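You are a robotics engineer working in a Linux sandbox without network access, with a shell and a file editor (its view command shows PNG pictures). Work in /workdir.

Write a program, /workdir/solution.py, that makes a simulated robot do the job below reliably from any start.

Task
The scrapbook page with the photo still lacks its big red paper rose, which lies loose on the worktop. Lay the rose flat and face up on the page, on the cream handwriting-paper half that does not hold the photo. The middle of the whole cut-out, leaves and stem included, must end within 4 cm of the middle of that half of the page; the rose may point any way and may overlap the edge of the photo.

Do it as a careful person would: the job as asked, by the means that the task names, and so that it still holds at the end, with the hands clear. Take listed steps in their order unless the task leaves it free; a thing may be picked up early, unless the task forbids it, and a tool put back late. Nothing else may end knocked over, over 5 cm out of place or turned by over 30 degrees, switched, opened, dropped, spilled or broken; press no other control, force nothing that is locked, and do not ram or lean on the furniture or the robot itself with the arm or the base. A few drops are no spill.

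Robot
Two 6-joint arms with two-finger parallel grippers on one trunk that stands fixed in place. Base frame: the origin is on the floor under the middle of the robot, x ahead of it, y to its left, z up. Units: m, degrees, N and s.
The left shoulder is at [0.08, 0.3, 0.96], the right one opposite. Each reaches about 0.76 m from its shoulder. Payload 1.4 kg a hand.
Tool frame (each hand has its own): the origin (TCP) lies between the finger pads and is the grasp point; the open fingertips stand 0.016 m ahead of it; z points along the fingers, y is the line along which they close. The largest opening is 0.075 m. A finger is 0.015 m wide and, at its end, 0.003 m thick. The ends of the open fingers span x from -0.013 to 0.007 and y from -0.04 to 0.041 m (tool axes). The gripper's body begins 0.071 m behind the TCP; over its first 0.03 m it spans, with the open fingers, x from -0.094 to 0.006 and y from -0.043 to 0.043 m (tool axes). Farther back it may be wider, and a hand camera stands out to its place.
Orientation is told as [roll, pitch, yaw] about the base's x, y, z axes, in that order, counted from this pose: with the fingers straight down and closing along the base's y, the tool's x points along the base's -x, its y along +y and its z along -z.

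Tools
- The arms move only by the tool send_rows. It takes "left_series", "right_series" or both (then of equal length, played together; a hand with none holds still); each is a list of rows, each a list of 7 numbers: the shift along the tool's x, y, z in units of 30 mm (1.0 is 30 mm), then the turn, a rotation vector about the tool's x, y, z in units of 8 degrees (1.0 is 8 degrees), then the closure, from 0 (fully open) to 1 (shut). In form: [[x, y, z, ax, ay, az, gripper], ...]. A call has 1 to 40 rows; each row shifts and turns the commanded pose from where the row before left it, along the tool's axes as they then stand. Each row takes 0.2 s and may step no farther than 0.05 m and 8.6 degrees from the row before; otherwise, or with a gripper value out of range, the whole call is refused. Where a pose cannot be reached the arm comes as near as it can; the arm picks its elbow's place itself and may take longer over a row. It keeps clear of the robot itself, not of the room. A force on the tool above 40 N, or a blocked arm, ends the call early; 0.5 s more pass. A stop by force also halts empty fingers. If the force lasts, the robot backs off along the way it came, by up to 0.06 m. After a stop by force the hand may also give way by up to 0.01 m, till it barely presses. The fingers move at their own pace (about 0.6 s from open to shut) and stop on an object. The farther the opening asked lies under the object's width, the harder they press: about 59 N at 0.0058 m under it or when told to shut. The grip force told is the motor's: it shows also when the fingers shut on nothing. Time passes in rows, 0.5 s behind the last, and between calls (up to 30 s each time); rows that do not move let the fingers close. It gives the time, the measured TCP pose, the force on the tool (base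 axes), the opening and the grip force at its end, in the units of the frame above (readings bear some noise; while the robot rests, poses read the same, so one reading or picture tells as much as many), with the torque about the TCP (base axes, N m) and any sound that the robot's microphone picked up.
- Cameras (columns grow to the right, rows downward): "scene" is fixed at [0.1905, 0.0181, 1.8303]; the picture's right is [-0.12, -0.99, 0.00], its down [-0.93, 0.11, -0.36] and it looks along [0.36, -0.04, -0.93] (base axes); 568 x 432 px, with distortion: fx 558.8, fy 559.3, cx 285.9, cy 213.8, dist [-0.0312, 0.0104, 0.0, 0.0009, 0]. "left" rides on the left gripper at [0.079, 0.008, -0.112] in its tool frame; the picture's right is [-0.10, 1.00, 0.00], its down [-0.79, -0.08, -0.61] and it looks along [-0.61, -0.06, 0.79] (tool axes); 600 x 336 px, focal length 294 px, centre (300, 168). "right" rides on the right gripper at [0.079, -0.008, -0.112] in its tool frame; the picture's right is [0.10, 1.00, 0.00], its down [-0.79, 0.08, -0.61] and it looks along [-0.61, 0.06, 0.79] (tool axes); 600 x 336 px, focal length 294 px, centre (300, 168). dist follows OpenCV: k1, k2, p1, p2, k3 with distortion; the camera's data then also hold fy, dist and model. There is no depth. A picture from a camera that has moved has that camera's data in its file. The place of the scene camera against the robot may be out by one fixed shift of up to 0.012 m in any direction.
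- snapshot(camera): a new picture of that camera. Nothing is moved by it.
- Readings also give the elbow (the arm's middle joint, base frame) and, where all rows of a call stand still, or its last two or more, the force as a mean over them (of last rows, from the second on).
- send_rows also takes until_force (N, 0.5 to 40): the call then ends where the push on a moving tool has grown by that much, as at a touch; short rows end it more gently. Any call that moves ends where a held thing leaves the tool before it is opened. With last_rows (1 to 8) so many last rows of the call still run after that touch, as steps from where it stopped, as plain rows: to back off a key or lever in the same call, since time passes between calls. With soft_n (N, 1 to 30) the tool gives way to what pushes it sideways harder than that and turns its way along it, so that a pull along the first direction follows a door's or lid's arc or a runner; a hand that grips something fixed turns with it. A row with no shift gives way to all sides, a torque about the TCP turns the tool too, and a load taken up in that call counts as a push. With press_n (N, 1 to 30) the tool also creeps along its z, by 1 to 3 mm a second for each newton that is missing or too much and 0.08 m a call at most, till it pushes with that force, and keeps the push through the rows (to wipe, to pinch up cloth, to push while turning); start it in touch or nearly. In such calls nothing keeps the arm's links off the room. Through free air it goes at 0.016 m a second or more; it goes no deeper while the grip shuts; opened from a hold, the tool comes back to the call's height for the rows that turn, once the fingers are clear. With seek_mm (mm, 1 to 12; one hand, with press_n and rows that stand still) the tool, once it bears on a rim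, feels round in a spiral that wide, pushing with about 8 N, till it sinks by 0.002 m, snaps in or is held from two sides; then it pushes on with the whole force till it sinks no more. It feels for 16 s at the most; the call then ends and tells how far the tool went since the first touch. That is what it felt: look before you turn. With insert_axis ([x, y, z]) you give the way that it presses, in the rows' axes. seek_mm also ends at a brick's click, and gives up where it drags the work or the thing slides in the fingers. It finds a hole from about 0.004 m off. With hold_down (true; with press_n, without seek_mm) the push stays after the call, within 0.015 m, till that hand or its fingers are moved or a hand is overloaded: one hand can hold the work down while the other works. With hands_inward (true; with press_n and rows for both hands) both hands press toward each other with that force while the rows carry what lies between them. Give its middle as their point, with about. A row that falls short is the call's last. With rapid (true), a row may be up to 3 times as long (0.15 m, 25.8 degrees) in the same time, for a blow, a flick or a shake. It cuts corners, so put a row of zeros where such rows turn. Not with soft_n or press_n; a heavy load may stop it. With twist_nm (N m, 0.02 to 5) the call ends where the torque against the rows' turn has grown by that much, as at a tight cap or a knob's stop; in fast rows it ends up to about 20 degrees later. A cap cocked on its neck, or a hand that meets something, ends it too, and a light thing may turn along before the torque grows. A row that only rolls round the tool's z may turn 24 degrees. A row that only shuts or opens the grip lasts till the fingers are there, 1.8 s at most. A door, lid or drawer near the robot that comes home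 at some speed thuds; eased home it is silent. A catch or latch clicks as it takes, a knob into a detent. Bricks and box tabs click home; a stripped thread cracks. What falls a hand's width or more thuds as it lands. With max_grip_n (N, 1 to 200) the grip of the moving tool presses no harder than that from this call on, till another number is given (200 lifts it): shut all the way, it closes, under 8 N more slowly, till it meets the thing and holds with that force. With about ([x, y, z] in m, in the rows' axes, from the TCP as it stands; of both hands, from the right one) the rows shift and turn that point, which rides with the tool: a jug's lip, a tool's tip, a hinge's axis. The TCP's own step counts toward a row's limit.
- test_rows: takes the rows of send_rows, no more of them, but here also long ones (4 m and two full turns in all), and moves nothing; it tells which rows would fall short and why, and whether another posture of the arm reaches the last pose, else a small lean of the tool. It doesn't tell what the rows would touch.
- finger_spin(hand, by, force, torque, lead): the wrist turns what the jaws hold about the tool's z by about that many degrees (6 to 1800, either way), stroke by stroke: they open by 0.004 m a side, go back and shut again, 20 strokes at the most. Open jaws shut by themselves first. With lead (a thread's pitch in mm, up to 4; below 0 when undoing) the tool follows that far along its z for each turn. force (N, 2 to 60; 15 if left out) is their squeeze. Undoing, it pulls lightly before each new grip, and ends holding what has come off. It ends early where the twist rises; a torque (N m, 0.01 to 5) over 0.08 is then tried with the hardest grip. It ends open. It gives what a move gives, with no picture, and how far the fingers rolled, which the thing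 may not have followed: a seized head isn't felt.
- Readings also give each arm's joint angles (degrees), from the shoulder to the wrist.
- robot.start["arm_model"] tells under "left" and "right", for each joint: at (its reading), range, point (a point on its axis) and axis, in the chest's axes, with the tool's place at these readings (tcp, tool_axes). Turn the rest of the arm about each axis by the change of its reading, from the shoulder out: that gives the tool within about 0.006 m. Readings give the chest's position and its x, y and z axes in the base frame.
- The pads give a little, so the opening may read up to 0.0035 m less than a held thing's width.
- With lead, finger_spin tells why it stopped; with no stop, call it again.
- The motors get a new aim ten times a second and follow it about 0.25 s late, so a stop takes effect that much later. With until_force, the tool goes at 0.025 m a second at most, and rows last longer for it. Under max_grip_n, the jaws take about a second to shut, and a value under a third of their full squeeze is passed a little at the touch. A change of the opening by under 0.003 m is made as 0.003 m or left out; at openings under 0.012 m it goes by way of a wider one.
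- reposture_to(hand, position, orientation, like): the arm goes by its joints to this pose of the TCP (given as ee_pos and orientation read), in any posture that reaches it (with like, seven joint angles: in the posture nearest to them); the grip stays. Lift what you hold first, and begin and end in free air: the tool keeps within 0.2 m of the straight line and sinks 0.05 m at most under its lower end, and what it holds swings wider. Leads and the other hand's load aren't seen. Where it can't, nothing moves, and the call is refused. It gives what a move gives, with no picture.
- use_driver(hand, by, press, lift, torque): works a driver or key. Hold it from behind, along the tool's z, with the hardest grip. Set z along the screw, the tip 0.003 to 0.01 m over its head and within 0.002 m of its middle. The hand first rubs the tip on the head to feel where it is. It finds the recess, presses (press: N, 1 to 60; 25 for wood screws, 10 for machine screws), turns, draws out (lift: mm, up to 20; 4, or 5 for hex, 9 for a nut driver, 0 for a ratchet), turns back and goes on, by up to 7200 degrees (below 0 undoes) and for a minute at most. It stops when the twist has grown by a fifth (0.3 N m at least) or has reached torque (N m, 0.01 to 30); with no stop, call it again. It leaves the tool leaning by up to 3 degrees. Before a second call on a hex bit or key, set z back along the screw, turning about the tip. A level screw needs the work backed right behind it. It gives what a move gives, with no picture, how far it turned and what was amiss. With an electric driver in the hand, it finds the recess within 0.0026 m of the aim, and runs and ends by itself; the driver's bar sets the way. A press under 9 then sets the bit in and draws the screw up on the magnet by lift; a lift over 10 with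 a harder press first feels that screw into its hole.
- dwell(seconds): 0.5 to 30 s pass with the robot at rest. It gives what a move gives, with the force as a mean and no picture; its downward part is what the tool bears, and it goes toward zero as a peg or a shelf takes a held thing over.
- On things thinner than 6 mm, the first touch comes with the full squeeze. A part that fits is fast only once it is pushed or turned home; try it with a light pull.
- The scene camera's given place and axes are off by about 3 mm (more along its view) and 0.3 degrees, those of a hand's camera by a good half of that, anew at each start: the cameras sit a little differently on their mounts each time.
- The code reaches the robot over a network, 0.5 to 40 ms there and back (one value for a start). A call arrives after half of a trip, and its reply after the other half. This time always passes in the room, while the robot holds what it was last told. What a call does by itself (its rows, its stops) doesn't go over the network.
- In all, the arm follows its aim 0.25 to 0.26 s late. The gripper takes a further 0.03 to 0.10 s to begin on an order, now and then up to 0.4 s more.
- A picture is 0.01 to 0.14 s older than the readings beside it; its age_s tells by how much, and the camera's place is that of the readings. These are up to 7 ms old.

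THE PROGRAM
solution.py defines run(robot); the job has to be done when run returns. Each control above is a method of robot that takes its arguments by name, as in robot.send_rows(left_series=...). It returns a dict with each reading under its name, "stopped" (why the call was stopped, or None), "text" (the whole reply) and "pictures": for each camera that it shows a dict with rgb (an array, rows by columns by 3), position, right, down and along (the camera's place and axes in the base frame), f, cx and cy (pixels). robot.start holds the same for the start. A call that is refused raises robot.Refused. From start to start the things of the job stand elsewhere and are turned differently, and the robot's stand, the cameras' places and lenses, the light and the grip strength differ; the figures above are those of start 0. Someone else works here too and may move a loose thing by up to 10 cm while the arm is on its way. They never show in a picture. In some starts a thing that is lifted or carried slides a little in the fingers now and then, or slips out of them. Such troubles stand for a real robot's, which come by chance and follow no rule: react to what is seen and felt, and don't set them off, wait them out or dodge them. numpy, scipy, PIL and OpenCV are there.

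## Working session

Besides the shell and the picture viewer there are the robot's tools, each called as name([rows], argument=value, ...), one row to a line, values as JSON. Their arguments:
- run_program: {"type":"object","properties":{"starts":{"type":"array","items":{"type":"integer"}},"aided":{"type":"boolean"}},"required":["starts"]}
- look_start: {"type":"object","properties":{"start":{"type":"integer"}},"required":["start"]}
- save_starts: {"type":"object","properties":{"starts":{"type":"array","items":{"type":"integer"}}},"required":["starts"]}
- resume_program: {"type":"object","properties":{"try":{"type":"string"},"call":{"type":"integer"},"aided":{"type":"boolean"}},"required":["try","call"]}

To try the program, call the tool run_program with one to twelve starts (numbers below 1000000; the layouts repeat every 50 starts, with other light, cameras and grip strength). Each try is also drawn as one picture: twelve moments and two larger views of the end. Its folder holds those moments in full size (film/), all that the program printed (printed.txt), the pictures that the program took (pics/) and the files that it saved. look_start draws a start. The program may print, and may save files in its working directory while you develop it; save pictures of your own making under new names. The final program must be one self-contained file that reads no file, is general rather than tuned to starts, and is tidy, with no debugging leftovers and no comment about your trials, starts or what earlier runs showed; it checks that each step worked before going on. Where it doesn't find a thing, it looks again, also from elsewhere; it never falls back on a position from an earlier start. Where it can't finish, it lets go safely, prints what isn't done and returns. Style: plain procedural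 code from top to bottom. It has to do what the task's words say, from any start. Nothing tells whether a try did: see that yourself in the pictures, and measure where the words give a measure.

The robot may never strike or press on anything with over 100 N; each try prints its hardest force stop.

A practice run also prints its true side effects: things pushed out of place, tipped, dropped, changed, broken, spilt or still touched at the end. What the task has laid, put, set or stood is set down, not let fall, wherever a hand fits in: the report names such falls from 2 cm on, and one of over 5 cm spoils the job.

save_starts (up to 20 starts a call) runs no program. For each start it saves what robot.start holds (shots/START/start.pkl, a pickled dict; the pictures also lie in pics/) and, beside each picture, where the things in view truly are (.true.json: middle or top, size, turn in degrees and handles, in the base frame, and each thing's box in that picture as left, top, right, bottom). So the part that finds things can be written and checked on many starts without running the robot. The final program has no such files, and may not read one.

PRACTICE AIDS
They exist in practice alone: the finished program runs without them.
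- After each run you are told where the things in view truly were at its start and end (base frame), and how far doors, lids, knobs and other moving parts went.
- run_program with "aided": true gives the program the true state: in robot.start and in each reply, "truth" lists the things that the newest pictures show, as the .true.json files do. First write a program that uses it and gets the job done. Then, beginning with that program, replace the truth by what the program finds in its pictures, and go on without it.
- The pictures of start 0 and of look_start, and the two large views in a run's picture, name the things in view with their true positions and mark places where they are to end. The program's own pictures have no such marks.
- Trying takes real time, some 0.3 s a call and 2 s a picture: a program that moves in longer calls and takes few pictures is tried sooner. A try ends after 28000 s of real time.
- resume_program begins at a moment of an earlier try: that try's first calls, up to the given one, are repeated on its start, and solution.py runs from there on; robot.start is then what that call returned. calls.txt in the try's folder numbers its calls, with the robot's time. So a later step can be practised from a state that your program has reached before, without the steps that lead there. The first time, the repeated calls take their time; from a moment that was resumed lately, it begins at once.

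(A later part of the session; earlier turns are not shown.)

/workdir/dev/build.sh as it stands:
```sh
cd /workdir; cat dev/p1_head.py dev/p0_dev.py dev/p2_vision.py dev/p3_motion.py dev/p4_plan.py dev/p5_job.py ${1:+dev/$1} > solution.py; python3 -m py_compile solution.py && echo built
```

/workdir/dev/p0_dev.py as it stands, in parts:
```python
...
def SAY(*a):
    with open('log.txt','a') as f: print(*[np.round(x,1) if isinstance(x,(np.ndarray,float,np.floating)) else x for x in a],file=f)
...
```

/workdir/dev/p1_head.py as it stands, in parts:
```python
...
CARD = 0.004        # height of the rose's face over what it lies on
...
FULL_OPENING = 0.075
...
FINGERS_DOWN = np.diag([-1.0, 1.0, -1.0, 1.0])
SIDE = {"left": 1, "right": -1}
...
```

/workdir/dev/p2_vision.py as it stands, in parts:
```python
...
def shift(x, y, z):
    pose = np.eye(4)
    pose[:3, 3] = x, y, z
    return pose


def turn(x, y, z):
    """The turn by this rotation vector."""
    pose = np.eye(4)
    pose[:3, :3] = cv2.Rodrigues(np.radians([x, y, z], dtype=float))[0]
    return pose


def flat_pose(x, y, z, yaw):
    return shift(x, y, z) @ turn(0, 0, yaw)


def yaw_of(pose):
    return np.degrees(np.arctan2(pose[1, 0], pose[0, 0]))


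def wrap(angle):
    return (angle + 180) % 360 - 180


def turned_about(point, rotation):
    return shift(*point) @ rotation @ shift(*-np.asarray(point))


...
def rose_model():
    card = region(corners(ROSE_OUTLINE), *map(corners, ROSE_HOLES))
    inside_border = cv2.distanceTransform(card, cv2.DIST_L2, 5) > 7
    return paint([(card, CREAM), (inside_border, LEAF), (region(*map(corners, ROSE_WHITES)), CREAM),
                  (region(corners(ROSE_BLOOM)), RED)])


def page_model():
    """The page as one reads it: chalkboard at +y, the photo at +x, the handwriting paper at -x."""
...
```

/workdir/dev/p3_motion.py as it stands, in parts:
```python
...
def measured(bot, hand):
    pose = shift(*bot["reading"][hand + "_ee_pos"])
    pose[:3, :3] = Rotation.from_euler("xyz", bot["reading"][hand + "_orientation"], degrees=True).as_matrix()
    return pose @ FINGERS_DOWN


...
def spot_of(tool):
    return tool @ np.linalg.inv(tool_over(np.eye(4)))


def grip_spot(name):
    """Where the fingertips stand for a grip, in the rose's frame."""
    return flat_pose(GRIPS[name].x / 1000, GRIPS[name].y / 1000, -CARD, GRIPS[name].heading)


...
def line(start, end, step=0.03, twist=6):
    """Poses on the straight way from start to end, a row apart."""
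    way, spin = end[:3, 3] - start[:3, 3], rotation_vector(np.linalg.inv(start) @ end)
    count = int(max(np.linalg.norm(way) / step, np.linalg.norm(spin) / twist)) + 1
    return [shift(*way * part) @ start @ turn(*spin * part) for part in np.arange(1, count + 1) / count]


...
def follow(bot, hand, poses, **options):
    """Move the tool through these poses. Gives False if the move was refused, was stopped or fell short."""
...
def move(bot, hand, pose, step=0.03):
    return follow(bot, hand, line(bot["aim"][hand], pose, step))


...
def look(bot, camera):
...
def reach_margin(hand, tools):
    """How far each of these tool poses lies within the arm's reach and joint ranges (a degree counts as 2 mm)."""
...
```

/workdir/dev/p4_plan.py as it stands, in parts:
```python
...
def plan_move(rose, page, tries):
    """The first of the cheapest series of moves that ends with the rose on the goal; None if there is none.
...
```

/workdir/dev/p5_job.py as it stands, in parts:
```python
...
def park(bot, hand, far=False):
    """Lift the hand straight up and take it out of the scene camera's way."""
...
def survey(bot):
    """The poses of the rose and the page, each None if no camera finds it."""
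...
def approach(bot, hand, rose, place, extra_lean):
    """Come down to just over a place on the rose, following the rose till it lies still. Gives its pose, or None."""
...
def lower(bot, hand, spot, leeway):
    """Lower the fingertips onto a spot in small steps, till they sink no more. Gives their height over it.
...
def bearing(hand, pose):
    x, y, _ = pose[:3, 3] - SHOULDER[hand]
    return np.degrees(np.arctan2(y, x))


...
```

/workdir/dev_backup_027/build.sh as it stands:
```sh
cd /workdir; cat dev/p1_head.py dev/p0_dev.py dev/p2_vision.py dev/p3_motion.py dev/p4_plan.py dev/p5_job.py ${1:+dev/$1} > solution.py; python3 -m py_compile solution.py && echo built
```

```bash
cd /workdir && cat dev/p1_head.py dev/p0_dev.py dev/p2_vision.py
```

```text
"""Lay the paper rose on the free half of the scrapbook page.

The rose is a card on foam pads, so the fingertips can pinch it where its edges are parallel. It is laid on the page by
its stem. Where the stem is out of reach or points the wrong way, the rose is first turned round over the worktop.
Poses are 4x4 matrices in the base frame; lengths are in metres, angles in degrees.
"""
import itertools
from collections import Counter, namedtuple

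import cv2
import numpy as np
from scipy.spatial.transform import Rotation

WORKTOP = 0.90      # nominal height; the hand camera and the fingertips find the true one before each grip
CARD = 0.004        # height of the rose's face over what it lies on

# The rose's shape in mm, about the middle of the cut-out, with the bloom toward +y.
ROSE_OUTLINE = """
    35,129 39,121 46,115 49,106 46,96 39,87 35,80 46,77 50,79 59,79 67,73 70,65 80,67 89,65 95,60 87,53 79,46 82,42
    78,31 57,22 48,13 42,15 41,8 17,4 14,-11 13,-26 6,-36 2,-33 7,-22 8,-11 3,-1 -1,-3 -5,-10 -1,-22 -4,-29 -8,-27
    -8,-20 -10,-15 -18,-35 -23,-44 -24,-51 -16,-45 -8,-44 -6,-48 -13,-51 -23,-59 -28,-70 -23,-75 -20,-87 -30,-87
    -29,-103 -25,-127 -29,-130 -32,-128 -37,-106 -39,-91 -44,-83 -46,-92 -55,-100 -60,-100 -66,-110 -76,-98 -80,-86
    -77,-75 -69,-69 -61,-67 -71,-63 -80,-65 -85,-70 -95,-68 -89,-58 -71,-43 -69,-51 -70,-59 -59,-62 -61,-51 -57,-40
    -40,-30 -39,-42 -40,-54 -52,-66 -46,-70 -35,-68 -33,-55 -31,-40 -37,-22 -49,-22 -59,-24 -61,-32 -72,-38 -76,-26
    -76,-14 -68,-4 -51,0 -50,-3 -53,-8 -44,-11 -49,-2 -56,7 -67,4 -77,7 -83,17 -81,29 -72,40 -59,45 -47,45 -39,41
    -39,38 -25,47 -23,41 -16,52 -16,65 -11,76 1,73 5,77 14,82 13,94 16,108 24,118 32,124"""
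ROSE_HOLES = ("-25,28 -21,19 -31,14 -39,4 -40,-6 -44,5 -32,17", "-20,0 -17,-6 -27,-10 -33,-15 -33,-13",
              "-29,-23 -19,-19 -27,-34")
ROSE_WHITES = ("64,43 79,45 82,42 78,31 57,23 64,36", "56,58 68,65 72,64 61,59", "-55,11 -47,18 -44,4 -40,-8 -43,-10",
               "-14,12 -4,12 -10,4 -11,-4 -15,-6")
ROSE_BLOOM = """15,81 35,78 47,74 53,66 55,54 63,44 64,36 57,25 47,14 41,18 40,9 16,5 1,13 -13,13 -25,34 -15,52 -1,64
    3,74"""
DARK, CREAM, RED, LEAF, GREY = (40, 38, 36), (232, 220, 196), (215, 55, 80), (128, 110, 86), (160, 158, 156)
CANVAS = 360        # a model is a square RGBA picture of that many mm, one pixel each
CANVAS_TO_PLANE = np.array([[0.001, 0, -0.0005 * (CANVAS - 1)], [0, 0.001, -0.0005 * (CANVAS - 1)], [0, 0, 1]])
LIKE_ENOUGH, SURELY_LIKE = 0.42, 0.60

# Places with parallel edges to hold the rose by: x and y (mm), the way the fingers point, the card's width there and
# the opening to come down with (mm), the squeeze (N), and the price of using the place in a plan.
Grip = namedtuple("Grip", "x y heading width opening force price")
GRIPS = {
    "stem": Grip(-31.2, -115, 100.5, 7, 28, 20, 1.0),
    "stem from above": Grip(-31.7, -112, 280.5, 7, 26, 20, 1.5),
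    "left leaves": Grip(-67.5, -76, 38, 53, 70, 15, 2.0),
    "left leaves from the stem": Grip(-67.5, -76, 218, 53, 70, 15, 2.5),
    "top leaf": Grip(31, 102, 230, 30, 46, 15, 2.0),
    "top leaf from the right": Grip(33, 104, 216, 30, 46, 15, 4.5),
    "top leaf from above": Grip(31, 102, 245, 30, 48, 15, 4.5),
    "thorn": Grip(-9, -48.3, 195, 5, 18, 15, 6.0),
}
Plan = namedtuple("Plan", "hand grip extra_lean target onto_page")
RETRY_SHIFTS = (0, 0.0025, -0.0025)     # along the fingers, for repeated tries at one grip
MIDDLE = np.array([-0.003, 0.004, 0])   # between the middle of the rose's outline and that of its area
PAGE_SIZE = 0.304
FREE_HALF = np.array([-PAGE_SIZE / 4, 0, 0])    # middle of the half without the photo, in the page's frame
CLOSE_ENOUGH = 0.03
CARRY_HEIGHT, TURN_HEIGHT, HOVER_HEIGHT = 0.022, 0.015, 0.016
TOUCH = 0.007       # aimed that far into the worktop, the soft arm rests its fingertips on it with a few newtons
MOST_MOVES = 15
# Where to look from, in this order: the camera and, for a hand's camera, its place to the left of the robot's middle.
LOOKOUTS = (("scene", None), ("scene", None), ("right", -0.3), ("left", 0.1), ("right", -0.12), ("right", -0.42),
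            ("left", 0.25))

# The robot.
LEAN = 40           # of the fingers from the vertical: gives reach, and keeps the hand camera off the worktop
EXTRA_LEANS = {0: 0, 5: 0.6, 10: 5.0}   # more lean for the end of the reach, and its price in a plan
FINGERTIP = np.array([0.007, 0, 0.0167])
FULL_OPENING = 0.075
MOST_ROWS = 40
FINGER_HULL = [(x, y, z) for xs, ys, z in (((0.008, -0.006), (-0.002, 0.005), 0.019), ((0.008, -0.05), (-0.002, 0.028), -0.07))
               for x in xs for y in ys]
FINGERS_DOWN = np.diag([-1.0, 1.0, -1.0, 1.0])
SIDE = {"left": 1, "right": -1}
SHOULDER = {hand: np.array([0.06, 0.3 * side, 0.96]) for hand, side in SIDE.items()}
UPPER_ARM, FOREARM, WRIST_LINK = 0.264, 0.2523, 0.0737
WRIST_IN_TOOL = np.array([-0.0415, 0, -0.167, 1])
LOG=[]
def NOTE(*a): LOG.append(tuple(np.round(a,2).tolist()))
def SAY(*a):
    with open('log.txt','a') as f: print(*[np.round(x,1) if isinstance(x,(np.ndarray,float,np.floating)) else x for x in a],file=f)
def TRUTH(bot):
    t=[x for x in bot['reading'].get('truth',[]) if x['name']=='paper rose']
    return ' '.join(f"T{x['centre']} {x['yaw']} tilt {x.get('tilt')}" for x in t)+f" t={bot['reading'].get('clock')}"


# ---------------------------------------------------------------- poses

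def shift(x, y, z):
    pose = np.eye(4)
    pose[:3, 3] = x, y, z
    return pose


def turn(x, y, z):
    """The turn by this rotation vector."""
    pose = np.eye(4)
    pose[:3, :3] = cv2.Rodrigues(np.radians([x, y, z], dtype=float))[0]
    return pose


def flat_pose(x, y, z, yaw):
    return shift(x, y, z) @ turn(0, 0, yaw)


def yaw_of(pose):
    return np.degrees(np.arctan2(pose[1, 0], pose[0, 0]))


def wrap(angle):
    return (angle + 180) % 360 - 180


def turned_about(point, rotation):
    return shift(*point) @ rotation @ shift(*-np.asarray(point))


def gap(a, b):
    """The level distance between two poses."""
    return np.linalg.norm(a[:2, 3] - b[:2, 3])


# ---------------------------------------------------------------- models of the rose and the page

def corners(text):
    return np.array([pair.split(",") for pair in text.split()], float)


def box(left, right, low, high):
    return np.array([[left, low], [right, low], [right, high], [left, high]], float)


def region(*polygons):
    """A mask of these polygons at four pixels a mm."""
    mask = np.zeros((4 * CANVAS, 4 * CANVAS), np.uint8)
    cv2.fillPoly(mask, [np.int32(4 * p + 2 * CANVAS) for p in polygons], 1)
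    return mask


def paint(layers):
    canvas = np.zeros((4 * CANVAS, 4 * CANVAS, 4), np.float32)
    for mask, colour in layers:
        canvas[mask > 0] = (*colour, 1)
    return cv2.resize(canvas, (CANVAS, CANVAS), interpolation=cv2.INTER_AREA)


def rose_model():
    card = region(corners(ROSE_OUTLINE), *map(corners, ROSE_HOLES))
    inside_border = cv2.distanceTransform(card, cv2.DIST_L2, 5) > 7
    return paint([(card, CREAM), (inside_border, LEAF), (region(*map(corners, ROSE_WHITES)), CREAM),
                  (region(corners(ROSE_BLOOM)), RED)])


def page_model():
    """The page as one reads it: chalkboard at +y, the photo at +x, the handwriting paper at -x."""
    repeats = np.arange(-168, 160, 63)
    blocks = [box(max(x, -152), min(x + 28, 152), 31, 76) for x in repeats]
    stripes = [box(x + d, x + d + 6, 31, 76) for x in repeats[:-1] for d in (36, 49)]
    flowers = cv2.ellipse2Poly((34, -64), (34, 26), 0, 0, 360, 20)
    return paint([(region(box(-152, 152, -151, 151)), DARK), (region(box(-152, 152, -129, 79)), CREAM),
                  (region(box(-152, -22, 90, 144), box(-14, 152, 102, 151)), (90, 86, 82)),
                  (region(*blocks), RED), (region(*stripes), (110, 70, 70)),
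                  (region(box(-16, 104, -130, 37)), GREY), (region(box(-9, 92, -122, 27)), DARK),
                  (region(box(-9, 66, -52, 11)), (195, 185, 175)), (region(flowers), (130, 55, 48))])


# ---------------------------------------------------------------- finding a model in a picture

def take_view(picture):
    """A picture without distortion, with its lens matrix, its camera's pose and a mask of the usable pixels."""
    lens = np.array([[picture["f"], 0, picture["cx"] - 0.5],
                     [0, picture.get("fy", picture["f"]), picture["cy"] - 0.5], [0, 0, 1]])
    rgb = np.asarray(picture["rgb"], np.float32)
    usable = np.ones(rgb.shape[:2], np.float32)
    if picture.get("dist") is not None:
        rgb, usable = (cv2.undistort(image, lens, np.asarray(picture["dist"], float)) for image in (rgb, usable))
    camera = shift(*picture["position"])
    camera[:3, :3] = Rotation.from_matrix(np.array([picture[axis] for axis in ("right", "down", "along")]).T).as_matrix()
    return {"rgb": rgb, "lens": lens, "camera": camera, "usable": np.float32(usable > 0.99)}


def pixels_of(view, pose, points):
    """Where points given in the frame of a pose show in the view."""
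    seen = (view["lens"] @ (np.linalg.inv(view["camera"]) @ pose)[:3]) @ np.c_[points, np.ones(len(points))].T
    return np.float32(seen[:2] / np.maximum(seen[2], 0.005)).T


def hide_fingers(view, tool, opening):
    for side in (-1, 1):
        finger = np.array([[x, side * (opening / 2 + y), z] for x, y, z in FINGER_HULL])
        cv2.fillConvexPoly(view["usable"], cv2.convexHull(np.int32(pixels_of(view, tool, finger))), 0)
    view["usable"][int(0.75 * len(view["usable"])):] = 0


def plane_to_pixels(view, pose):
    return view["lens"] @ (np.linalg.inv(view["camera"]) @ pose)[:3, [0, 1, 3]]


def blur(image, sigma, weight=None):
    if weight is None:
        return cv2.GaussianBlur(image, (0, 0), sigma)
    return blur(image * weight[..., None], sigma) / (blur(weight, sigma)[..., None] + 1e-4)


def features(rgb, usable, sigma):
    """Local contrast in brightness and in redness, freed of the strength and colour of the light."""
    channels = np.dstack([rgb[..., 1], rgb[..., 0] - rgb[..., 1]])
    band = (blur(channels, sigma, usable) - blur(channels, 3 * sigma, usable)) * usable[..., None]
    return band / np.sqrt(blur(band * band, 3 * sigma) + np.float32([6, 12]) ** 2)


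def sample(image, pixels):
    return cv2.remap(image, pixels[:, None], None, cv2.INTER_LINEAR)[:, 0]


def candidates(view, model, planes, span, twist, sigma):
    """The four likeliest poses of the model on any of the planes, within span and twist of the plane's origin."""
    cell = 0.004
    size = int(CANVAS * 0.001 / cell)
    wide = size + 2 * int(span / cell)
    grid = np.array([[cell, 0, -cell * (wide - 1) / 2], [0, cell, -cell * (wide - 1) / 2], [0, 0, 1]])
    small = cv2.resize(model, (size, size), interpolation=cv2.INTER_AREA)
    patterns = [features(small[..., :3] + (1 - small[..., 3:]) * np.float32(ground), np.ones((size, size), np.float32),
                         sigma) * blur(small[..., 3], 1)[..., None] for ground in (DARK, CREAM)]
    found = []
    for plane in planes:
        to_pixels = plane_to_pixels(view, plane) @ grid
        top, usable = (cv2.warpPerspective(image, to_pixels, (wide, wide), flags=cv2.WARP_INVERSE_MAP | cv2.INTER_LINEAR)
                       for image in (blur(view["rgb"], 0.8), view["usable"]))
        ahead = np.tensordot(to_pixels[2, 1::-1], np.indices((wide, wide)), 1) + to_pixels[2, 2] > 0
        top = features(top, np.float32((usable > 0.99) & ahead), sigma)
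        for yaw in range(-twist, twist + 1, 4):
            spin = cv2.getRotationMatrix2D(((size - 1) / 2,) * 2, -float(yaw), 1)
            for pattern in patterns:
                scores = cv2.matchTemplate(top, cv2.warpAffine(pattern, spin, (size, size)), cv2.TM_CCORR)
                _, score, _, place = cv2.minMaxLoc(scores)
                x, y = (np.array(place) - (wide - size) / 2) * cell
                found.append((score, plane @ flat_pose(x, y, 0, yaw)))
    chosen = []
    for _, pose in sorted(found, key=lambda entry: -entry[0]):
        if len(chosen) < 4 and all(gap(pose, other) > 0.012 or abs(wrap(yaw_of(pose) - yaw_of(other))) > 6
                                   for other in chosen):
            chosen.append(pose)
    return chosen


def draw(view, model, pose):
    """The view as it would be with the model at this pose, on the blurred surroundings."""
    high, wide = view["usable"].shape
    double = np.array([[2, 0, 0.5], [0, 2, 0.5], [0, 0, 1]])
    layer = cv2.warpPerspective(model, double @ plane_to_pixels(view, pose) @ CANVAS_TO_PLANE, (2 * wide, 2 * high))
    layer = cv2.resize(layer, (wide, high), interpolation=cv2.INTER_AREA)
    around = view["usable"] * (cv2.dilate(layer[..., 3], np.ones((3, 3))) < 0.02)
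    return layer[..., :3] + (1 - layer[..., 3:]) * blur(view["rgb"], 6, around)


def likeness_of(a, b):
    return float((a * b).sum() / np.sqrt((a * a).sum() * (b * b).sum() + 1e-6))


def nudged(pose, step):
    """The pose after a small step: three shifts in mm and three turns in half degrees, in its own axes."""
    return pose @ shift(*step[:3] * 0.001) @ turn(*step[3:] * 0.5)


def fit(view, model, pose, sigmas, keep_level):
    """Refine a pose from coarse to fine. Gives it with the likeness (up to 1) and the share of the model in view."""
    rows, columns = np.nonzero(cv2.dilate(model[..., 3], np.ones((9, 9)))[::2, ::2] > 0.5)
    points = np.c_[2 * columns, 2 * rows, np.ones(len(rows))] @ CANVAS_TO_PLANE.T * [1, 1, 0]
    points = points[::1 + len(points) // 9000]
    free = np.eye(6)[[0, 1, 5]] if keep_level else np.eye(6)
    usable = cv2.erode(view["usable"], np.ones((3, 3)))
    for sigma in sigmas:
        actual = features(view["rgb"], view["usable"], sigma)
        drawn = features(draw(view, model, pose), view["usable"], sigma)
        pixels = pixels_of(view, pose, points)
        wanted, in_view = sample(drawn, pixels), sample(usable, pixels)
        gradient = np.dstack([sample(np.gradient(drawn, axis=axis), pixels) for axis in (1, 0)])
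        flows = np.array([pixels_of(view, nudged(pose, 0.1 * step), points) - pixels for step in free]) / 0.1
        for _ in range(8):
            pixels = pixels_of(view, pose, points)
            weight = np.minimum(in_view, sample(usable, pixels))[:, None]
            seen = sample(actual, pixels)
            slopes = (np.einsum("nca,kna->knc", gradient, flows) * weight).reshape(len(free), -1).astype(float)
            step = np.linalg.solve(slopes @ slopes.T + 0.3 * np.eye(len(free)), slopes @ (-seen * weight).ravel()
                                   + slopes @ (wanted * weight).ravel() * likeness_of(seen * weight, wanted * weight))
            pose = nudged(pose, 1.4 * step @ free / max(1, np.abs(step).max() / 6))
    return pose, likeness_of(seen * weight, wanted * weight), float(weight.mean())


def best_fit(view, model, poses, sigmas, keep_level):
    """The first of the poses that fits well, else the one that fits best; None if none is like the model."""
    best, best_likeness = None, LIKE_ENOUGH
    for guess in poses:
        pose, likeness, share = fit(view, model, guess, sigmas, keep_level)
        NOTE(likeness, share)  # DEV
        if likeness > best_likeness and share > 0.3:
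            best, best_likeness = pose, likeness
        if best_likeness > SURELY_LIKE:
            break
    return best


def find_from_above(view, model, height, near=None):
    """The model's pose on a level plane in the scene camera's view, anywhere before the robot or near a pose."""
    if near is None:
        poses = candidates(view, model, [shift(0.55, -0.1, height)], 0.5, 180, 0.6)
    else:
        plane = flat_pose(near[0, 3], near[1, 3], height, yaw_of(near))
        poses = candidates(view, model, [plane], 0.13, 20, 0.6)
    return best_fit(view, model, poses, (2, 1.2, 0.8), True)


def find_from_hand(view, model, near, span=0.13, twist=12):
    """The model's full pose in a hand camera's view, which may look some degrees higher or lower than it is told."""
    eye, across = view["camera"][:3, 3], view["camera"][:3, 0]
    planes = [turned_about(eye, turn(*across * error)) @ near for error in (0, -2, 2, -4.5, 4.5)]
    return best_fit(view, model, [near] + candidates(view, model, planes, span, twist, 1.0), (5, 3, 2, 1.3, 1.3), False)
```

```bash
cd /workdir && cat dev/p3_motion.py dev/p4_plan.py
```

```text
# ---------------------------------------------------------------- moving

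def measured(bot, hand):
    pose = shift(*bot["reading"][hand + "_ee_pos"])
    pose[:3, :3] = Rotation.from_euler("xyz", bot["reading"][hand + "_orientation"], degrees=True).as_matrix()
    return pose @ FINGERS_DOWN


def tool_over(spot):
    """The tool's pose with its fingertips on this spot, leaning along the spot's x."""
    return spot @ turn(0, -LEAN, 0) @ FINGERS_DOWN @ shift(*-FINGERTIP)


def spot_of(tool):
    return tool @ np.linalg.inv(tool_over(np.eye(4)))


def grip_spot(name):
    """Where the fingertips stand for a grip, in the rose's frame."""
    return flat_pose(GRIPS[name].x / 1000, GRIPS[name].y / 1000, -CARD, GRIPS[name].heading)


def rotation_vector(pose):
    return Rotation.from_matrix(pose[:3, :3]).as_rotvec(degrees=True)


def line(start, end, step=0.03, twist=6):
    """Poses on the straight way from start to end, a row apart."""
    way, spin = end[:3, 3] - start[:3, 3], rotation_vector(np.linalg.inv(start) @ end)
    count = int(max(np.linalg.norm(way) / step, np.linalg.norm(spin) / twist)) + 1
    return [shift(*way * part) @ start @ turn(*spin * part) for part in np.arange(1, count + 1) / count]


def within_reach(hand, tool):
    """The pose, drawn toward the shoulder as far as is needed to reach it."""
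    inward = (SHOULDER[hand] - tool[:3, 3]) * [1, 1, 0]
    tries = np.array([shift(*inward * part) @ tool for part in np.arange(0, 0.15, 0.002)])
    return tries[np.argmax(np.minimum(reach_margin(hand, tries), 0.003))]


def follow(bot, hand, poses, **options):
    """Move the tool through these poses. Gives False if the move was refused, was stopped or fell short."""
    path = [bot["aim"][hand]]
    for pose in poses:
        path += line(path[-1], within_reach(hand, pose), 0.045, 8)
    for first in range(0, len(path) - 1, MOST_ROWS):
        part = path[first:first + MOST_ROWS + 1]
        steps = [np.linalg.inv(before) @ after for before, after in zip(part, part[1:])]
        rows = [np.r_[step[:3, 3] / 0.03, rotation_vector(step) / 8, bot["closure"][hand]].tolist() for step in steps]
        try:
            bot["reading"] = bot["robot"].send_rows(**{hand + "_series": rows}, **options)
        except bot["robot"].Refused as refusal:
            print("A move was refused:", refusal)
            return False
        bot["aim"][hand] = part[-1]
        if bot["reading"]["stopped"] or "out of reach" in bot["reading"]["text"]:
            print("A move ended early:", bot["reading"]["stopped"] or "out of reach")
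            SAY("!!! stopped", bot["reading"]["stopped"], [l for l in bot["reading"]["text"].split("\n") if "out of reach" in l], bot["reading"][hand + "_joint angles"], len(rows))  # DEV
            bot["aim"][hand] = measured(bot, hand)
            return False
    return True


def move(bot, hand, pose, step=0.03):
    return follow(bot, hand, line(bot["aim"][hand], pose, step))


def set_opening(bot, hand, opening, **options):
    bot["closure"][hand] = 1 - opening / FULL_OPENING
    return follow(bot, hand, [bot["aim"][hand]] * 3, **options)


def settle_at(bot, hand, tool):
    """Name a nearby pose outright: rows are relative, so a move that ends early leaves the robot's aim unknown."""
    angles = Rotation.from_matrix((tool @ FINGERS_DOWN)[:3, :3]).as_euler("xyz", degrees=True)
    try:
        bot["reading"] = bot["robot"].reposture_to(hand=hand, position=tool[:3, 3].tolist(), orientation=angles.tolist(),
                                                   like=list(bot["reading"][hand + "_joint angles"]))
        bot["aim"][hand] = measured(bot, hand) if bot["reading"]["stopped"] else tool
    except bot["robot"].Refused as refusal:
        print("A move was refused:", refusal)
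    SAY("   settled", (measured(bot, hand) - tool)[:3, 3] * 1000, bot["reading"]["stopped"], bot["reading"]["clock"])  # DEV


def look(bot, camera):
    reply = bot["robot"].snapshot(camera=camera)
    bot["reading"]["truth"] = reply.get("truth", [])  # DEV
    view = take_view(reply["pictures"][camera])
    if camera in SIDE:
        hide_fingers(view, measured(bot, camera), bot["reading"][camera + "_width"])
    return view


def reach_margin(hand, tools):
    """How far each of these tool poses lies within the arm's reach and joint ranges (a degree counts as 2 mm)."""
    wrist = (tools @ WRIST_IN_TOOL)[..., :3] - SHOULDER[hand]
    radius = np.hypot(wrist[..., 0], wrist[..., 1])
    out = wrist * [1, 1, 0] / radius[..., None]
    across = np.cross([0, 0, 1], out)
    pitch = np.pi - np.arctan2((tools[..., :3, 2] * out).sum(-1), -tools[..., 2, 2])
    roll = np.arctan2((tools[..., :3, 0] * across).sum(-1), (tools[..., :3, 1] * across).sum(-1))
    ahead, above = radius - 0.02 - WRIST_LINK * np.sin(pitch), wrist[..., 2] - WRIST_LINK * np.cos(pitch)
    stretch = np.hypot(ahead, above)
    bend = np.arccos(np.clip((stretch ** 2 - UPPER_ARM ** 2 - FOREARM ** 2) / (2 * UPPER_ARM * FOREARM), -1, 1))
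    shoulder = np.arctan2(ahead, above) - np.arctan2(FOREARM * np.sin(bend), UPPER_ARM + FOREARM * np.cos(bend))
    elbow = np.degrees(bend) + 13.8
    wrist_bend = np.degrees(pitch - shoulder) - elbow
    spare = np.minimum.reduce([88 - np.abs(wrist_bend), 118 - np.abs(np.degrees(roll)), 160 - elbow])
    return np.minimum(UPPER_ARM + FOREARM - stretch, 0.002 * spare)


# ---------------------------------------------------------------- planning

def goal_of(page):
    return page @ shift(*FREE_HALF)


def strain(hand, spots, extra_lean):
    """The price of holding the rose at each of these spots: it rises steeply toward the end of the reach."""
    margin = reach_margin(hand, spots @ tool_over(shift(0, 0, CARRY_HEIGHT) @ turn(0, -extra_lean, 0)))
    return np.where(margin > -0.025, 3 * np.exp(-margin / 0.012), np.inf)


def plan_move(rose, page, tries):
    """The first of the cheapest series of moves that ends with the rose on the goal; None if there is none.

    The rose may be put down on the bare worktop beside the page, or, held by its stem, on or short of the goal. The
    fingers stay behind the line of the page's near edge, where the worktop is sure to be. A grip gets dearer with
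    each try, so that one that doesn't help gives way to another.
    """
    goal = goal_of(page)[:3, 3]
    toward = (SHOULDER["right"] - goal) * [1, 1, 0]
    places = [(goal + short * toward / np.linalg.norm(toward), (short / 0.01) ** 2 if short < 0.02 else np.inf, True)
              for short in (0, 0.008, 0.016, 0.04, 0.07)]
    places += [((page @ shift(x, y, 0))[:3, 3], np.inf, False)
               for x in (0.31, 0.35, 0.39) for y in (-0.09, -0.06, -0.03, 0, 0.04)]
    yaws = np.arange(0, 360, 5)
    targets = np.array([flat_pose(*place[:2], place[2] + CARD, yaw) @ shift(*-MIDDLE)
                        for place, _, _ in places for yaw in yaws])
    to_finish = np.repeat([price for _, price, _ in places], len(yaws))
    on_page = np.repeat([flag for _, _, flag in places], len(yaws))

    ways = list(itertools.product(SIDE, GRIPS, EXTRA_LEANS))
    prices, strains, first_strains = [], [], []
    for hand, name, extra_lean in ways:
        spots = targets @ grip_spot(name)
        barred = (on_page & (name != "stem")) | (spots[:, 0, 3] < page[0, 3] - PAGE_SIZE / 2)
        prices.append([GRIPS[name].price + EXTRA_LEANS[extra_lean] + tries[hand, name]])
        strains.append(np.where(barred, np.inf, strain(hand, spots, extra_lean)))
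        first_strains.append([strain(hand, rose @ grip_spot(name), extra_lean) * (1 + tries[hand, name])])
    prices, strains = np.array(prices), np.array(strains)
    for _ in range(3):
        onward = np.min(strains + to_finish, axis=1, keepdims=True)
        to_finish = np.minimum(to_finish, np.min(strains + prices + onward, axis=0))
    totals = np.array(first_strains) + prices + strains + to_finish
    way, choice = np.unravel_index(totals.argmin(), totals.shape)
    return Plan(*ways[way], targets[choice], on_page[choice]) if np.isfinite(totals.min()) else None
```

```bash
cd /workdir && cat dev/p5_job.py; cat dev/ex15.py
```

```text
# ---------------------------------------------------------------- looking

def park(bot, hand, far=False):
    """Lift the hand straight up and take it out of the scene camera's way."""
    aim = bot["aim"][hand]
    move(bot, hand, shift(0, 0, max(0, WORKTOP + 0.07 - aim[2, 3])) @ aim, 0.02)
    x, y, heading = (0.2, 0.66, 70) if far else (0.36, 0.52, 30)
    tool = tool_over(flat_pose(x, y * SIDE[hand], WORKTOP + 0.1, heading * SIDE[hand]))
    move(bot, hand, tool, 0.04)
    settle_at(bot, hand, tool)


def view_from_over_worktop(bot, hand, y):
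    """A hand camera's view down on the worktop, taken that far to the left of the robot's middle."""
    spot = flat_pose(0.45, y, WORKTOP + 0.15, 0)
    move(bot, hand, tool_over(spot @ turn(0, LEAN - 20, 0)), 0.04)
    view = look(bot, hand)
    park(bot, hand)
    return view


def hide_rose(view, rose):
    outline = corners(ROSE_OUTLINE) / 1000 @ np.eye(2, 3)
    cv2.fillPoly(view["usable"], [np.int32(pixels_of(view, rose, outline))], 0)


def survey(bot):
    """The poses of the rose and the page, each None if no camera finds it."""
    found = {"rose": None, "page": None}
    for attempt, (camera, y) in enumerate(LOOKOUTS):
        LOG.clear()  # DEV
        if attempt == 1:
            for hand in SIDE:
                park(bot, hand, far=True)
        view = look(bot, camera) if camera == "scene" else view_from_over_worktop(bot, camera, y)
        for name, height in (("rose", WORKTOP + CARD), ("page", WORKTOP)):
            if found[name] is None:
                pose = (find_from_above(view, bot[name], height) if camera == "scene"
                        else find_from_hand(view, bot[name], shift(0.56, y, height), 0.2, 180))
                if pose is not None:
                    found[name] = flat_pose(pose[0, 3], pose[1, 3], height, yaw_of(pose))
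                    if name == "rose":
                        hide_rose(view, pose)
        SAY("survey", camera, *[None if p is None else np.r_[p[:2, 3] * 1000, yaw_of(p)] for p in found.values()], LOG, TRUTH(bot))  # DEV
        if all(pose is not None for pose in found.values()):
            break
    return found["rose"], found["page"]


# ---------------------------------------------------------------- handling the rose

def offset(bot, hand, spot):
    """Where the fingertips are, in the frame of a spot."""
    return (np.linalg.inv(spot) @ spot_of(measured(bot, hand)))[:3, 3]


def hover_pose(hand, spot, extra_lean=0):
    """The tool's pose just over a spot, leaning a little more where that is needed to reach it; else None."""
    tools = np.array([tool_over(spot @ shift(0, 0, HOVER_HEIGHT) @ turn(0, -extra, 0))
                      for extra in range(extra_lean, max(EXTRA_LEANS) + 1)])
    margins = np.minimum(reach_margin(hand, tools), 0.004)
    SAY("   hover", margins.argmax(), margins.max() * 1000) if margins[0] < 0.004 else 0  # DEV
    return tools[margins.argmax()] if margins.max() > -0.002 else None


def approach(bot, hand, rose, place, extra_lean):
    """Come down to just over a place on the rose, following the rose till it lies still. Gives its pose, or None."""
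    behind = max(0, -np.linalg.inv(place)[0, 3])
    high_view = shift(-behind - 0.03, 0, 0.06)
    low_view = shift(*max(0, behind - 0.05) * np.array([-1, 0, 0.2]))
    low = False
    for _ in range(8):
        tool = hover_pose(hand, rose @ place @ low_view) if low else tool_over(rose @ place @ high_view)
        if tool is None:
            return None
        move(bot, hand, tool, 0.015 if low else 0.035)
        LOG.clear()  # DEV
        seen = find_from_hand(look(bot, hand), bot["rose"], rose)
        if seen is None: SAY("   not seen", low, LOG, TRUTH(bot))  # DEV
        if seen is None and not low:
            return None
        change = np.inf if seen is None else np.linalg.norm(((seen - rose) @ place)[:3, 3])
        if seen is not None: SAY("   low" if low else "   high", "chg", change * 1000, "tip", offset(bot, hand, seen @ place) * 1000, "tilt", rotation_vector(seen @ turn(0, 0, -yaw_of(seen)))[:2], LOG, TRUTH(bot))  # DEV
        if low and change < 0.006:
            tool = hover_pose(hand, seen @ place, extra_lean)
            return seen if tool is not None and move(bot, hand, tool, 0.015) else None
        rose, low = rose if seen is None else seen, change < 0.035
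    return None


def lower(bot, hand, spot, leeway):
    """Lower the fingertips onto a spot in small steps, till they sink no more. Gives their height over it.

    A stall more than leeway above the spot may be the joints' friction, so it has to last longer to count.
    """
    heights = [np.inf, np.inf]
    trace = []  # DEV
    for _ in range(30):
        x, y, z = offset(bot, hand, spot)
        lag = z - (np.linalg.inv(spot) @ spot_of(bot["aim"][hand]))[2, 3]
        trace.append(np.round(np.r_[x, y, z, lag] * 1000, 1).tolist())  # DEV
        if z < -2 * leeway or (heights[-2] - z < 0.0018 and lag > (TOUCH if z < leeway else 2.3 * TOUCH)):
            break
        heights.append(z)
        step = spot[:3, :3] @ [-x / 2, -y / 2, -0.004 if z > 0.008 else -0.0025]
        if not move(bot, hand, shift(*step) @ bot["aim"][hand]):
            break
    SAY("   land", trace[0], "..", *trace[-4:], bot["reading"][hand + "_ft_force"])  # DEV
    return offset(bot, hand, spot)[2]


def holds(bot, hand, name):
    """Whether the fingers are shut on something as wide as the card is at this grip."""
    width = 1000 * bot["reading"][hand + "_width"]
    return bot["closure"][hand] == 1 and max(2, GRIPS[name].width - 6) < width < GRIPS[name].width + 4


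def take_hold(bot, plan, rose, tries):
    """Pinch the rose at the planned grip. Gives its pose as the hand's camera sees it, or None if it isn't held."""
    hand, name = plan.hand, plan.grip
    bot["closure"][hand] = 1 - GRIPS[name].opening / 1000 / FULL_OPENING
    place = grip_spot(name) @ shift(RETRY_SHIFTS[tries % len(RETRY_SHIFTS)], 0, 0)
    rose = approach(bot, hand, rose, place, plan.extra_lean)
    if rose is None or lower(bot, hand, rose @ place, 0.0015) > CARD:
        return None
    shut = set_opening(bot, hand, 0, max_grip_n=GRIPS[name].force)
    SAY("   closed", bot["reading"][hand + "_width"] * 1000, offset(bot, hand, rose @ grip_spot(name)) * 1000)  # DEV
    return rose if shut and holds(bot, hand, name) else None


def bearing(hand, pose):
    x, y, _ = pose[:3, 3] - SHOULDER[hand]
    return np.degrees(np.arctan2(y, x))


def slanted(hand, spot, slant):
    """A level spot as the arm's readings have it: they are off by a slant that turns with the arm's bearing."""
    return turned_about(spot[:3, 3], turn(*turn(0, 0, bearing(hand, spot))[:3, :3] @ slant)) @ spot


def bring(bot, plan, rose):
    """Lift the held rose and carry it to just over the target. Gives whether it is still held there."""
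    hand, name, target = plan.hand, plan.grip, plan.target
    tips = spot_of(measured(bot, hand))
    level, place = flat_pose(*tips[:3, 3], yaw_of(tips)), grip_spot(name)
    slant = rotation_vector(turn(0, 0, -bearing(hand, level)) @ rose @ turn(0, 0, bearing(hand, level) - yaw_of(rose)))
    against_droop = turn(0, -1.5 * np.sign(np.linalg.inv(place)[0, 3]), 0)
    lift = shift(0, 0, CARRY_HEIGHT if name == "stem" else TURN_HEIGHT) @ against_droop
    lift = lift @ np.linalg.inv(slanted(hand, level, slant)) @ tips
    if not move(bot, hand, tool_over(slanted(hand, level, slant) @ lift), 0.008) or not holds(bot, hand, name):
        return False
    SAY("   lifted", offset(bot, hand, level) * 1000)  # DEV

    start = level @ np.linalg.inv(place)
    way, swing = (target - start)[:3, 3] * [1, 1, 0], yaw_of(target @ place) - yaw_of(level)
    parts = np.linspace(0, 1, int(max(np.linalg.norm(way) / 0.015, abs(swing) / 3.5)) + 3)[1:]
    spots = [shift(*way * (1 - (1 - part) ** 1.5)) @ start @ turn(0, 0, swing * part) @ place for part in parts]
    if not follow(bot, hand, [tool_over(slanted(hand, spot, slant) @ lift) for spot in spots]):
        return False
    SAY("   brought", TRUTH(bot), bot["reading"][hand + "_width"] * 1000, offset(bot, hand, spots[-1]) * 1000, bot["reading"][hand + "_ft_force"])  # DEV

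    if plan.onto_page and holds(bot, hand, name):
        LOG.clear()  # DEV
        height = WORKTOP + CARD + offset(bot, hand, spots[-1])[2]
        seen = find_from_above(look(bot, "scene"), bot["rose"], height, target)
        if seen is not None:
            x, y, _, _ = (target - seen) @ [*MIDDLE, 1]
            SAY("   over goal", np.r_[x, y] * 1000, wrap(yaw_of(seen) - yaw_of(target)), LOG, TRUTH(bot))  # DEV
            move(bot, hand, shift(x, y, 0) @ bot["aim"][hand], 0.012)
    return holds(bot, hand, name)


def let_go(bot, hand, name):
    """Set down what is held, ease off so that the opening fingers drag nothing, and take the hand away."""
    if holds(bot, hand, name):
        tips = spot_of(measured(bot, hand))
        lower(bot, hand, flat_pose(*tips[:2, 3], WORKTOP, yaw_of(tips)), 0.005)
        pressed = (spot_of(measured(bot, hand)) - spot_of(bot["aim"][hand]))[2, 3]
        move(bot, hand, shift(0, 0, pressed + 0.001) @ bot["aim"][hand])
        SAY("   eased", offset(bot, hand, flat_pose(*tips[:2, 3], WORKTOP, yaw_of(tips))) * 1000, bot["reading"][hand + "_ft_force"])  # DEV
    if bot["closure"][hand] == 1:
        set_opening(bot, hand, GRIPS[name].opening / 1000, max_grip_n=200)
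    park(bot, hand)


# ---------------------------------------------------------------- the job

def run(robot):
    bot = {"robot": robot, "reading": robot.start, "closure": dict.fromkeys(SIDE, 0.0),
           "rose": rose_model(), "page": page_model()}
    bot["aim"] = {hand: measured(bot, hand) for hand in SIDE}
    for hand in SIDE:
        park(bot, hand)

    tries = Counter()
    for moves in range(MOST_MOVES + 1):
        rose, page = survey(bot)
        if rose is None or page is None:
            print("Not done: no camera finds the", "rose." if rose is None else "page.")
            return
        miss = gap(rose @ shift(*MIDDLE), goal_of(page))
        if miss < CLOSE_ENOUGH:
            SAY("DONE", miss * 1000, "moves", moves)  # DEV
            print(f"Done: the rose lies {1000 * miss:.0f} mm from the middle of the page's free half.")
            return
        plan = plan_move(rose, page, tries)
        if plan is None or moves == MOST_MOVES:
            print(f"Not done: the rose is {1000 * miss:.0f} mm from its place, and no hand gets it there.")
            return

        SAY("DO", *plan[:3], "heading", yaw_of(rose @ grip_spot(plan.grip)), "to", plan.target[:2, 3] * 1000, yaw_of(plan.target), plan.onto_page)  # DEV
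        rose = take_hold(bot, plan, rose, tries[plan.hand, plan.grip])
        if rose is None or not bring(bot, plan, rose):
            print(f"The {plan.hand} hand missed or lost the rose ({plan.grip}); looking again.")
            SAY("   FAILED", bot["reading"][plan.hand + "_width"] * 1000, TRUTH(bot))  # DEV
        let_go(bot, plan.hand, plan.grip)
        tries[plan.hand, plan.grip] += 1
def T(bot):
    t=[x for x in bot['reading']['truth'] if x['name']=='paper rose']
    return (np.round(np.array(t[0]['centre'])*1000).astype(int).tolist(),t[0]['yaw'],t[0].get('tilt')) if t else None
def scoop(bot,hand,rose,at,heading,lean,roll=90,w=0.012,push=0.04,force=4,pull=0.07):
    place=flat_pose(at[0]/1000,at[1]/1000,-CARD,heading)@shift(-0.012,0,0)
    bot['closure'][hand]=1-w/FULL_OPENING
    r=approach(bot,hand,rose,place@shift(-0.02,0,0),0)
    if r is None: SAY('RESULT no approach'); return
    blade=turn(0,-lean,0)@FINGERS_DOWN@turn(0,0,roll)@shift(0.003,np.sign(roll)*(w/2+0.003),-0.0167)
    SAY('   margin',reach_margin(hand,r@place@blade)*1000,reach_margin(hand,r@place@shift(push,0,0)@blade)*1000)
    move(bot,hand,shift(0,0,0.03)@bot['aim'][hand])
    move(bot,hand,r@place@shift(0,0,0.045)@blade)
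    move(bot,hand,r@place@shift(0,0,0.018)@blade,0.01)
    spot=r@place@shift(*spot_of(blade)[:3,3])
    z0=lower(bot,hand,spot,0.005); look(bot,hand); tr=[T(bot)]
    n=int(push/0.005)
    for i in range(n):
        x,y,z=offset(bot,hand,spot@shift(0.005*i,0,0))
        if not move(bot,hand,shift(*spot[:3,:3]@[0.005-x/2,-y/2,0])@bot['aim'][hand]): break
        if i%2: look(bot,hand); tr.append((np.round(offset(bot,hand,spot)*1000).astype(int).tolist(),T(bot)))
    SAY('   trace',round(z0*1000,1),*tr)
    if pull:
        set_opening(bot,hand,0,max_grip_n=force); look(bot,hand); SAY('   closed',bot['reading']['right_width']*1000,T(bot))
        move(bot,hand,shift(0,0,0.008)@bot['aim'][hand],0.004); look(bot,hand); SAY('   lifted',bot['reading']['right_width']*1000,T(bot))
        move(bot,hand,shift(*spot[:3,0]*-pull)@bot['aim'][hand],0.008); look(bot,hand); SAY('   pulled',bot['reading']['right_width']*1000,T(bot))
        set_opening(bot,hand,w,max_grip_n=200)
    move(bot,hand,shift(*spot[:3,0]*-0.04)@bot['aim'][hand],0.008)
def run(robot):
    bot = {"robot": robot, "reading": robot.start, "closure": dict.fromkeys(SIDE, 0.0),
           "rose": rose_model(), "page": page_model()}
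    bot["aim"] = {hand: measured(bot, hand) for hand in SIDE}
    hand='right'; park(bot,hand); park(bot,'left')
    rose,page=survey(bot)
    for t in TESTS:
        scoop(bot,hand,rose,**t)
        park(bot,hand)
        new=find_from_above(look(bot,'scene'),bot['rose'],0.904); SAY('RESULT',t,'from',round(yaw_of(rose)),'turned',round(wrap(yaw_of(new)-yaw_of(rose))),'moved',((new-rose)[:2,3]*1000).round()); rose=new
TESTS=[dict(at=(-78,32),heading=325,lean=55),dict(at=(18,108),heading=325,lean=55),dict(at=(-83,-55),heading=312,lean=50)]
```

```bash
cd /workdir && ls runs | tail -30; cat runs/037*/log.txt | cut -c1-400; head -30 runs/034_start31/calls.txt; cat dev/show.sh; cat dev/t_sweep2.py
```

```text
026_start29
026_start7
027_start14
027_start16
027_start18
027_start19
027_start28
027_start30
027_start31
027_start36
028_start31
029_start31
030_start31
031_start31
032_start22
033_start31
034_start12
034_start13
034_start26
034_start31
034_start32
034_start35
034_start37
034_start38
034_start39
034_start5
035_start37
036_start22
036_start5
037_start37
   settled [ 1.3 -1.3  0. ] None 24.7
   settled [ 0.1 -0.2 -1.2] None 26.9
survey scene [ 693.  -335.5   36.7] [614.   58.5 -89.7] [(0.8, 1.0), (0.65, 1.0)] T[0.697, -0.347, 0.903] 36.0 tilt 0 t=26.9
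   high chg 10.3 tip [-34.8   7.7  63.2] tilt [ 1.3 -0.3] [(0.8, 0.91)] T[0.697, -0.347, 0.903] 36.0 tilt 0 t=31.2
   low chg 3.5 tip [-4.4  4.8 17.8] tilt [ 1.4 -0.5] [(0.77, 0.68)] T[0.697, -0.347, 0.903] 36.0 tilt 0 t=33.0
   margin 69.9 68.4
   land [0.7, 0.2, 25.9, 7.9] .. [0.1, -0.4, 4.7, 6.7] [0.4, 0.4, 2.7, 7.2] [0.9, -0.5, 2.3, 9.3] [1.2, -0.5, 2.0, 11.5] [-0.2, -0.5, 2.8]
   trace 2.0 ([697, -347, 903], 36.0, 0) ([9, -1, 2], ([697, -347, 903], 36.0, 0)) ([22, 0, 2], ([704, -347, 903], 41.0, 0)) ([30, 2, 2], ([711, -345, 903], 45.0, 0)) ([40, 0, 2], ([718, -343, 903], 50.0, 0))
   closed 0.0 ([719, -343, 903], 50.0, 0)
   lifted 0.0 ([719, -343, 903], 50.0, 0)
   pulled 0.0 ([719, -343, 903], 50.0, 0)
   settled [ 1.4  1.3 -4.9] None 64.8
RESULT {'at': (-78, 32), 'heading': 325, 'lean': 55} from 37 turned 14 moved [21.  4.]
   high chg 11.5 tip [-32.8  10.5  61.8] tilt [ 1.7 -0.3] [(0.74, 0.98)] T[0.719, -0.343, 0.903] 50.0 tilt 0 t=68.4
   low chg 1.2 tip [-2.9  3.4 16.3] tilt [ 1.8 -0.4] [(0.67, 0.79)] T[0.719, -0.343, 0.903] 50.0 tilt 0 t=70.2
   margin 73.3 71.6
   land [1.9, 0.7, 28.1, 10.1] .. [0.4, 0.4, 5.4, 7.4] [0.1, -0.0, 3.0, 7.5] [0.5, 0.4, 1.9, 8.9] [0.9, -0.2, 1.6, 11.1] [-1.8, -0.2, 2.4]
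   trace 1.6 ([719, -343, 903], 50.0, 0) ([9, -2, 1], ([719, -343, 903], 50.0, 0)) ([20, 3, 1], ([722, -339, 903], 48.0, 0)) ([30, 0, 1], ([729, -342, 903], 46.0, 0)) ([40, -1, 1], ([736, -344, 903], 44.0, 0))
   closed 0.0 ([738, -345, 903], 43.0, 0)
   lifted 0.0 ([738, -345, 903], 43.0, 0)
   pulled 0.0 ([738, -345, 903], 43.0, 0)
   settled [ 2.1  0.2 -2.3] None 101.3
RESULT {'at': (18, 108), 'heading': 325, 'lean': 55} from 51 turned -7 moved [19. -1.]
   high chg 9.9 tip [-32.4   7.2  64.2] tilt [ 1.1 -0.7] [(0.74, 0.97)] T[0.738, -0.345, 0.903] 43.0 tilt 0 t=104.7
   hover 3 4.0
   low chg 2.2 tip [ 2.1  3.3 23.4] tilt [ 1.3 -0.8] [(0.67, 0.81)] T[0.738, -0.345, 0.903] 43.0 tilt 0 t=106.5
   hover 3 4.0
   margin 50.9 12.6
   land [-0.4, 0.1, 16.7, -1.3] .. [0.9, -0.0, 5.5, 11.5] [0.1, -0.4, 2.2, 10.7] [0.8, -0.0, 2.0, 13.0] [1.1, 0.3, 2.1, 15.6] [1.7, -0.2, 2.7]
   trace 2.1 ([738, -345, 903], 43.0, 0) ([10, -1, 2], ([738, -345, 903], 43.0, 0)) ([21, -2, 2], ([741, -344, 903], 45.0, 0)) ([31, -1, 2], ([746, -343, 903], 49.0, 0)) ([39, 0, 2], ([750, -342, 903], 52.0, 0))
   closed 0.0 ([752, -342, 903], 53.0, 0)
   lifted 0.0 ([752, -342, 903], 53.0, 0)
   pulled 0.0 ([752, -342, 903], 53.0, 0)
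   settled [ 1.7 -0.2 -0.3] None 139.3
RESULT {'at': (-83, -55), 'heading': 312, 'lean': 50} from 44 turned 10 moved [13.  3.]
1 1.7 s send_rows
2 4.0 s send_rows
3 4.8 s reposture_to
4 6.3 s send_rows
5 8.7 s send_rows
6 9.4 s reposture_to
7 9.4 s snapshot
8 13.6 s send_rows
9 13.6 s snapshot
10 15.9 s send_rows
11 15.9 s snapshot
12 17.8 s send_rows
13 17.9 s snapshot
14 20.1 s send_rows
15 20.1 s snapshot
16 21.5 s send_rows
17 23.7 s send_rows
18 24.4 s reposture_to
19 24.5 s snapshot
for d in runs/$1*; do echo "=== $d"; grep -E "${2:-DO|land|closed|RESULT|after|!!!|not seen|brought|FAILED|DONE}" $d/log.txt | sed -E 's/land \[[^]]*\] \.\. \[[^]]*\] \[[^]]*\] \[[^]]*\]/land/; s/ +/ /g; s/ t=[0-9.]*//; s/the commanded pose.*//; s/\[ /[/g' | cut -c1-${3:-140}; done
src=open('dev/t_sweep.py').read().split("def trial")[0]; exec(src)
import sys
if len(sys.argv)>1:
    for n in sys.argv[1:]: GRIPS.pop(n)
rng=np.random.default_rng(1); N=0; res=Counter()
for i in range(1500):
    rose,page=case(i)
    if rose[0,3]<0.58: continue
    r0=rose; log=[]
    for n in range(6):
        pl=plan_move(rose,page,Counter())
        if pl.price<PUSH_PRICE+3*n: break
        p=plan_push(rose,page)
        if p is None: log.append('NONE %.0f'%pl.price); break
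        a,b=rose@p[0],rose@p[1]; rose=push(rose,a,b); log.append((rose[:2,3].round(3).tolist(),round(yaw_of(rose)),round(yaw_of(b)-bearing('right',rose))))
    if log: print(r0[:2,3].round(3),round(yaw_of(r0)),log,round(pl.price,1))
```

```bash
cd /workdir && cp -r dev dev_backup_037 2>/dev/null; cat > dev/ex16.py <<'EOF'
def T(bot):
    t=[x for x in bot['reading']['truth'] if x['name']=='paper rose']
    return (np.round(np.array(t[0]['centre'])*1000).astype(int).tolist()[:2],t[0]['yaw'],t[0].get('tilt')) if t else None
PUSHES = {1: (-74, 38, 310), -1: (14, -16, 175)}
PIVOT = np.array([0.025, 0.1, 0])
def swing(bot, rose, most=60, lean=55, w=0.012):
    hand = "right"
    leaf = rose @ grip_spot("top leaf")
    angle = np.clip(wrap(bearing(hand, leaf) - yaw_of(leaf)), -most, most)
    x, y, heading = PUSHES[np.sign(angle)]
    place = flat_pose(x / 1000, y / 1000, -CARD, heading) @ shift(-0.014, 0, 0)
    bot["closure"][hand] = 1 - w / FULL_OPENING
    rose = approach(bot, hand, rose, place @ shift(-0.02, 0, 0), 0)
    if rose is None: SAY('RESULT no approach'); return
    blades = [turn(0, -lean, 0) @ FINGERS_DOWN @ turn(0, 0, 90 * s) @ shift(0.003, s * (w / 2 + 0.003), -0.0167) for s in (1, -1)]
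    arcs = [rose @ turned_about(PIVOT, turn(0, 0, a)) @ place @ shift(0.014, 0, 0) for a in np.linspace(0, angle, int(abs(angle) / 2.5) + 1)]
    margins = [reach_margin(hand, np.array(arcs) @ b) for b in blades]
    for m in margins: SAY('   margins', np.round(m[::3] * 1000))
    k = np.argmax([np.minimum(m, 0.02).sum() for m in margins]); blade = blades[k]
    move(bot, hand, shift(0, 0, 0.03) @ bot['aim'][hand])
    move(bot, hand, rose @ place @ shift(0, 0, 0.045) @ blade)
    move(bot, hand, rose @ place @ shift(0, 0, 0.018) @ blade, 0.01)
    spot = rose @ place @ shift(*spot_of(blade)[:3, 3])
    z0 = lower(bot, hand, spot, 0.005)
    pressed = np.linalg.inv(rose @ place) @ bot['aim'][hand]
    look(bot, hand); SAY('   start', z0 * 1000, T(bot))
    for i in range(0, len(arcs), 4):
        if margins[k][i] < 0: break
        ok = follow(bot, hand, sum([line(a @ pressed, b @ pressed, 0.006) for a, b in zip(([rose @ place] + arcs)[max(0,i-3):i+1], arcs[max(0,i-3):i+1])], []))
        look(bot, hand)
        SAY('   arc', i * 2.5, ok, (np.linalg.inv(arcs[i]) @ measured(bot, hand) @ np.linalg.inv(blade))[:3, 3] * 1000, bot['reading'][hand + '_ft_force'], T(bot))
    move(bot, hand, shift(*arcs[i][:3, 0] * -0.02) @ bot['aim'][hand], 0.008)
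def run(robot):
    bot = {"robot": robot, "reading": robot.start, "closure": dict.fromkeys(SIDE, 0.0),
           "rose": rose_model(), "page": page_model()}
    bot["aim"] = {hand: measured(bot, hand) for hand in SIDE}
    hand='right'; park(bot,hand); park(bot,'left')
    rose,page=survey(bot)
    swing(bot,rose)
    park(bot,hand)
    new,page=survey(bot); SAY('RESULT from',round(yaw_of(rose)),'turned',round(wrap(yaw_of(new)-yaw_of(rose))),'moved',((new-rose)[:2,3]*1000).round())
    plan=plan_move(new,page,Counter()); SAY('plan', plan and plan[:3])
EOF
sh dev/build.sh ex16.py
```

```text
built
```

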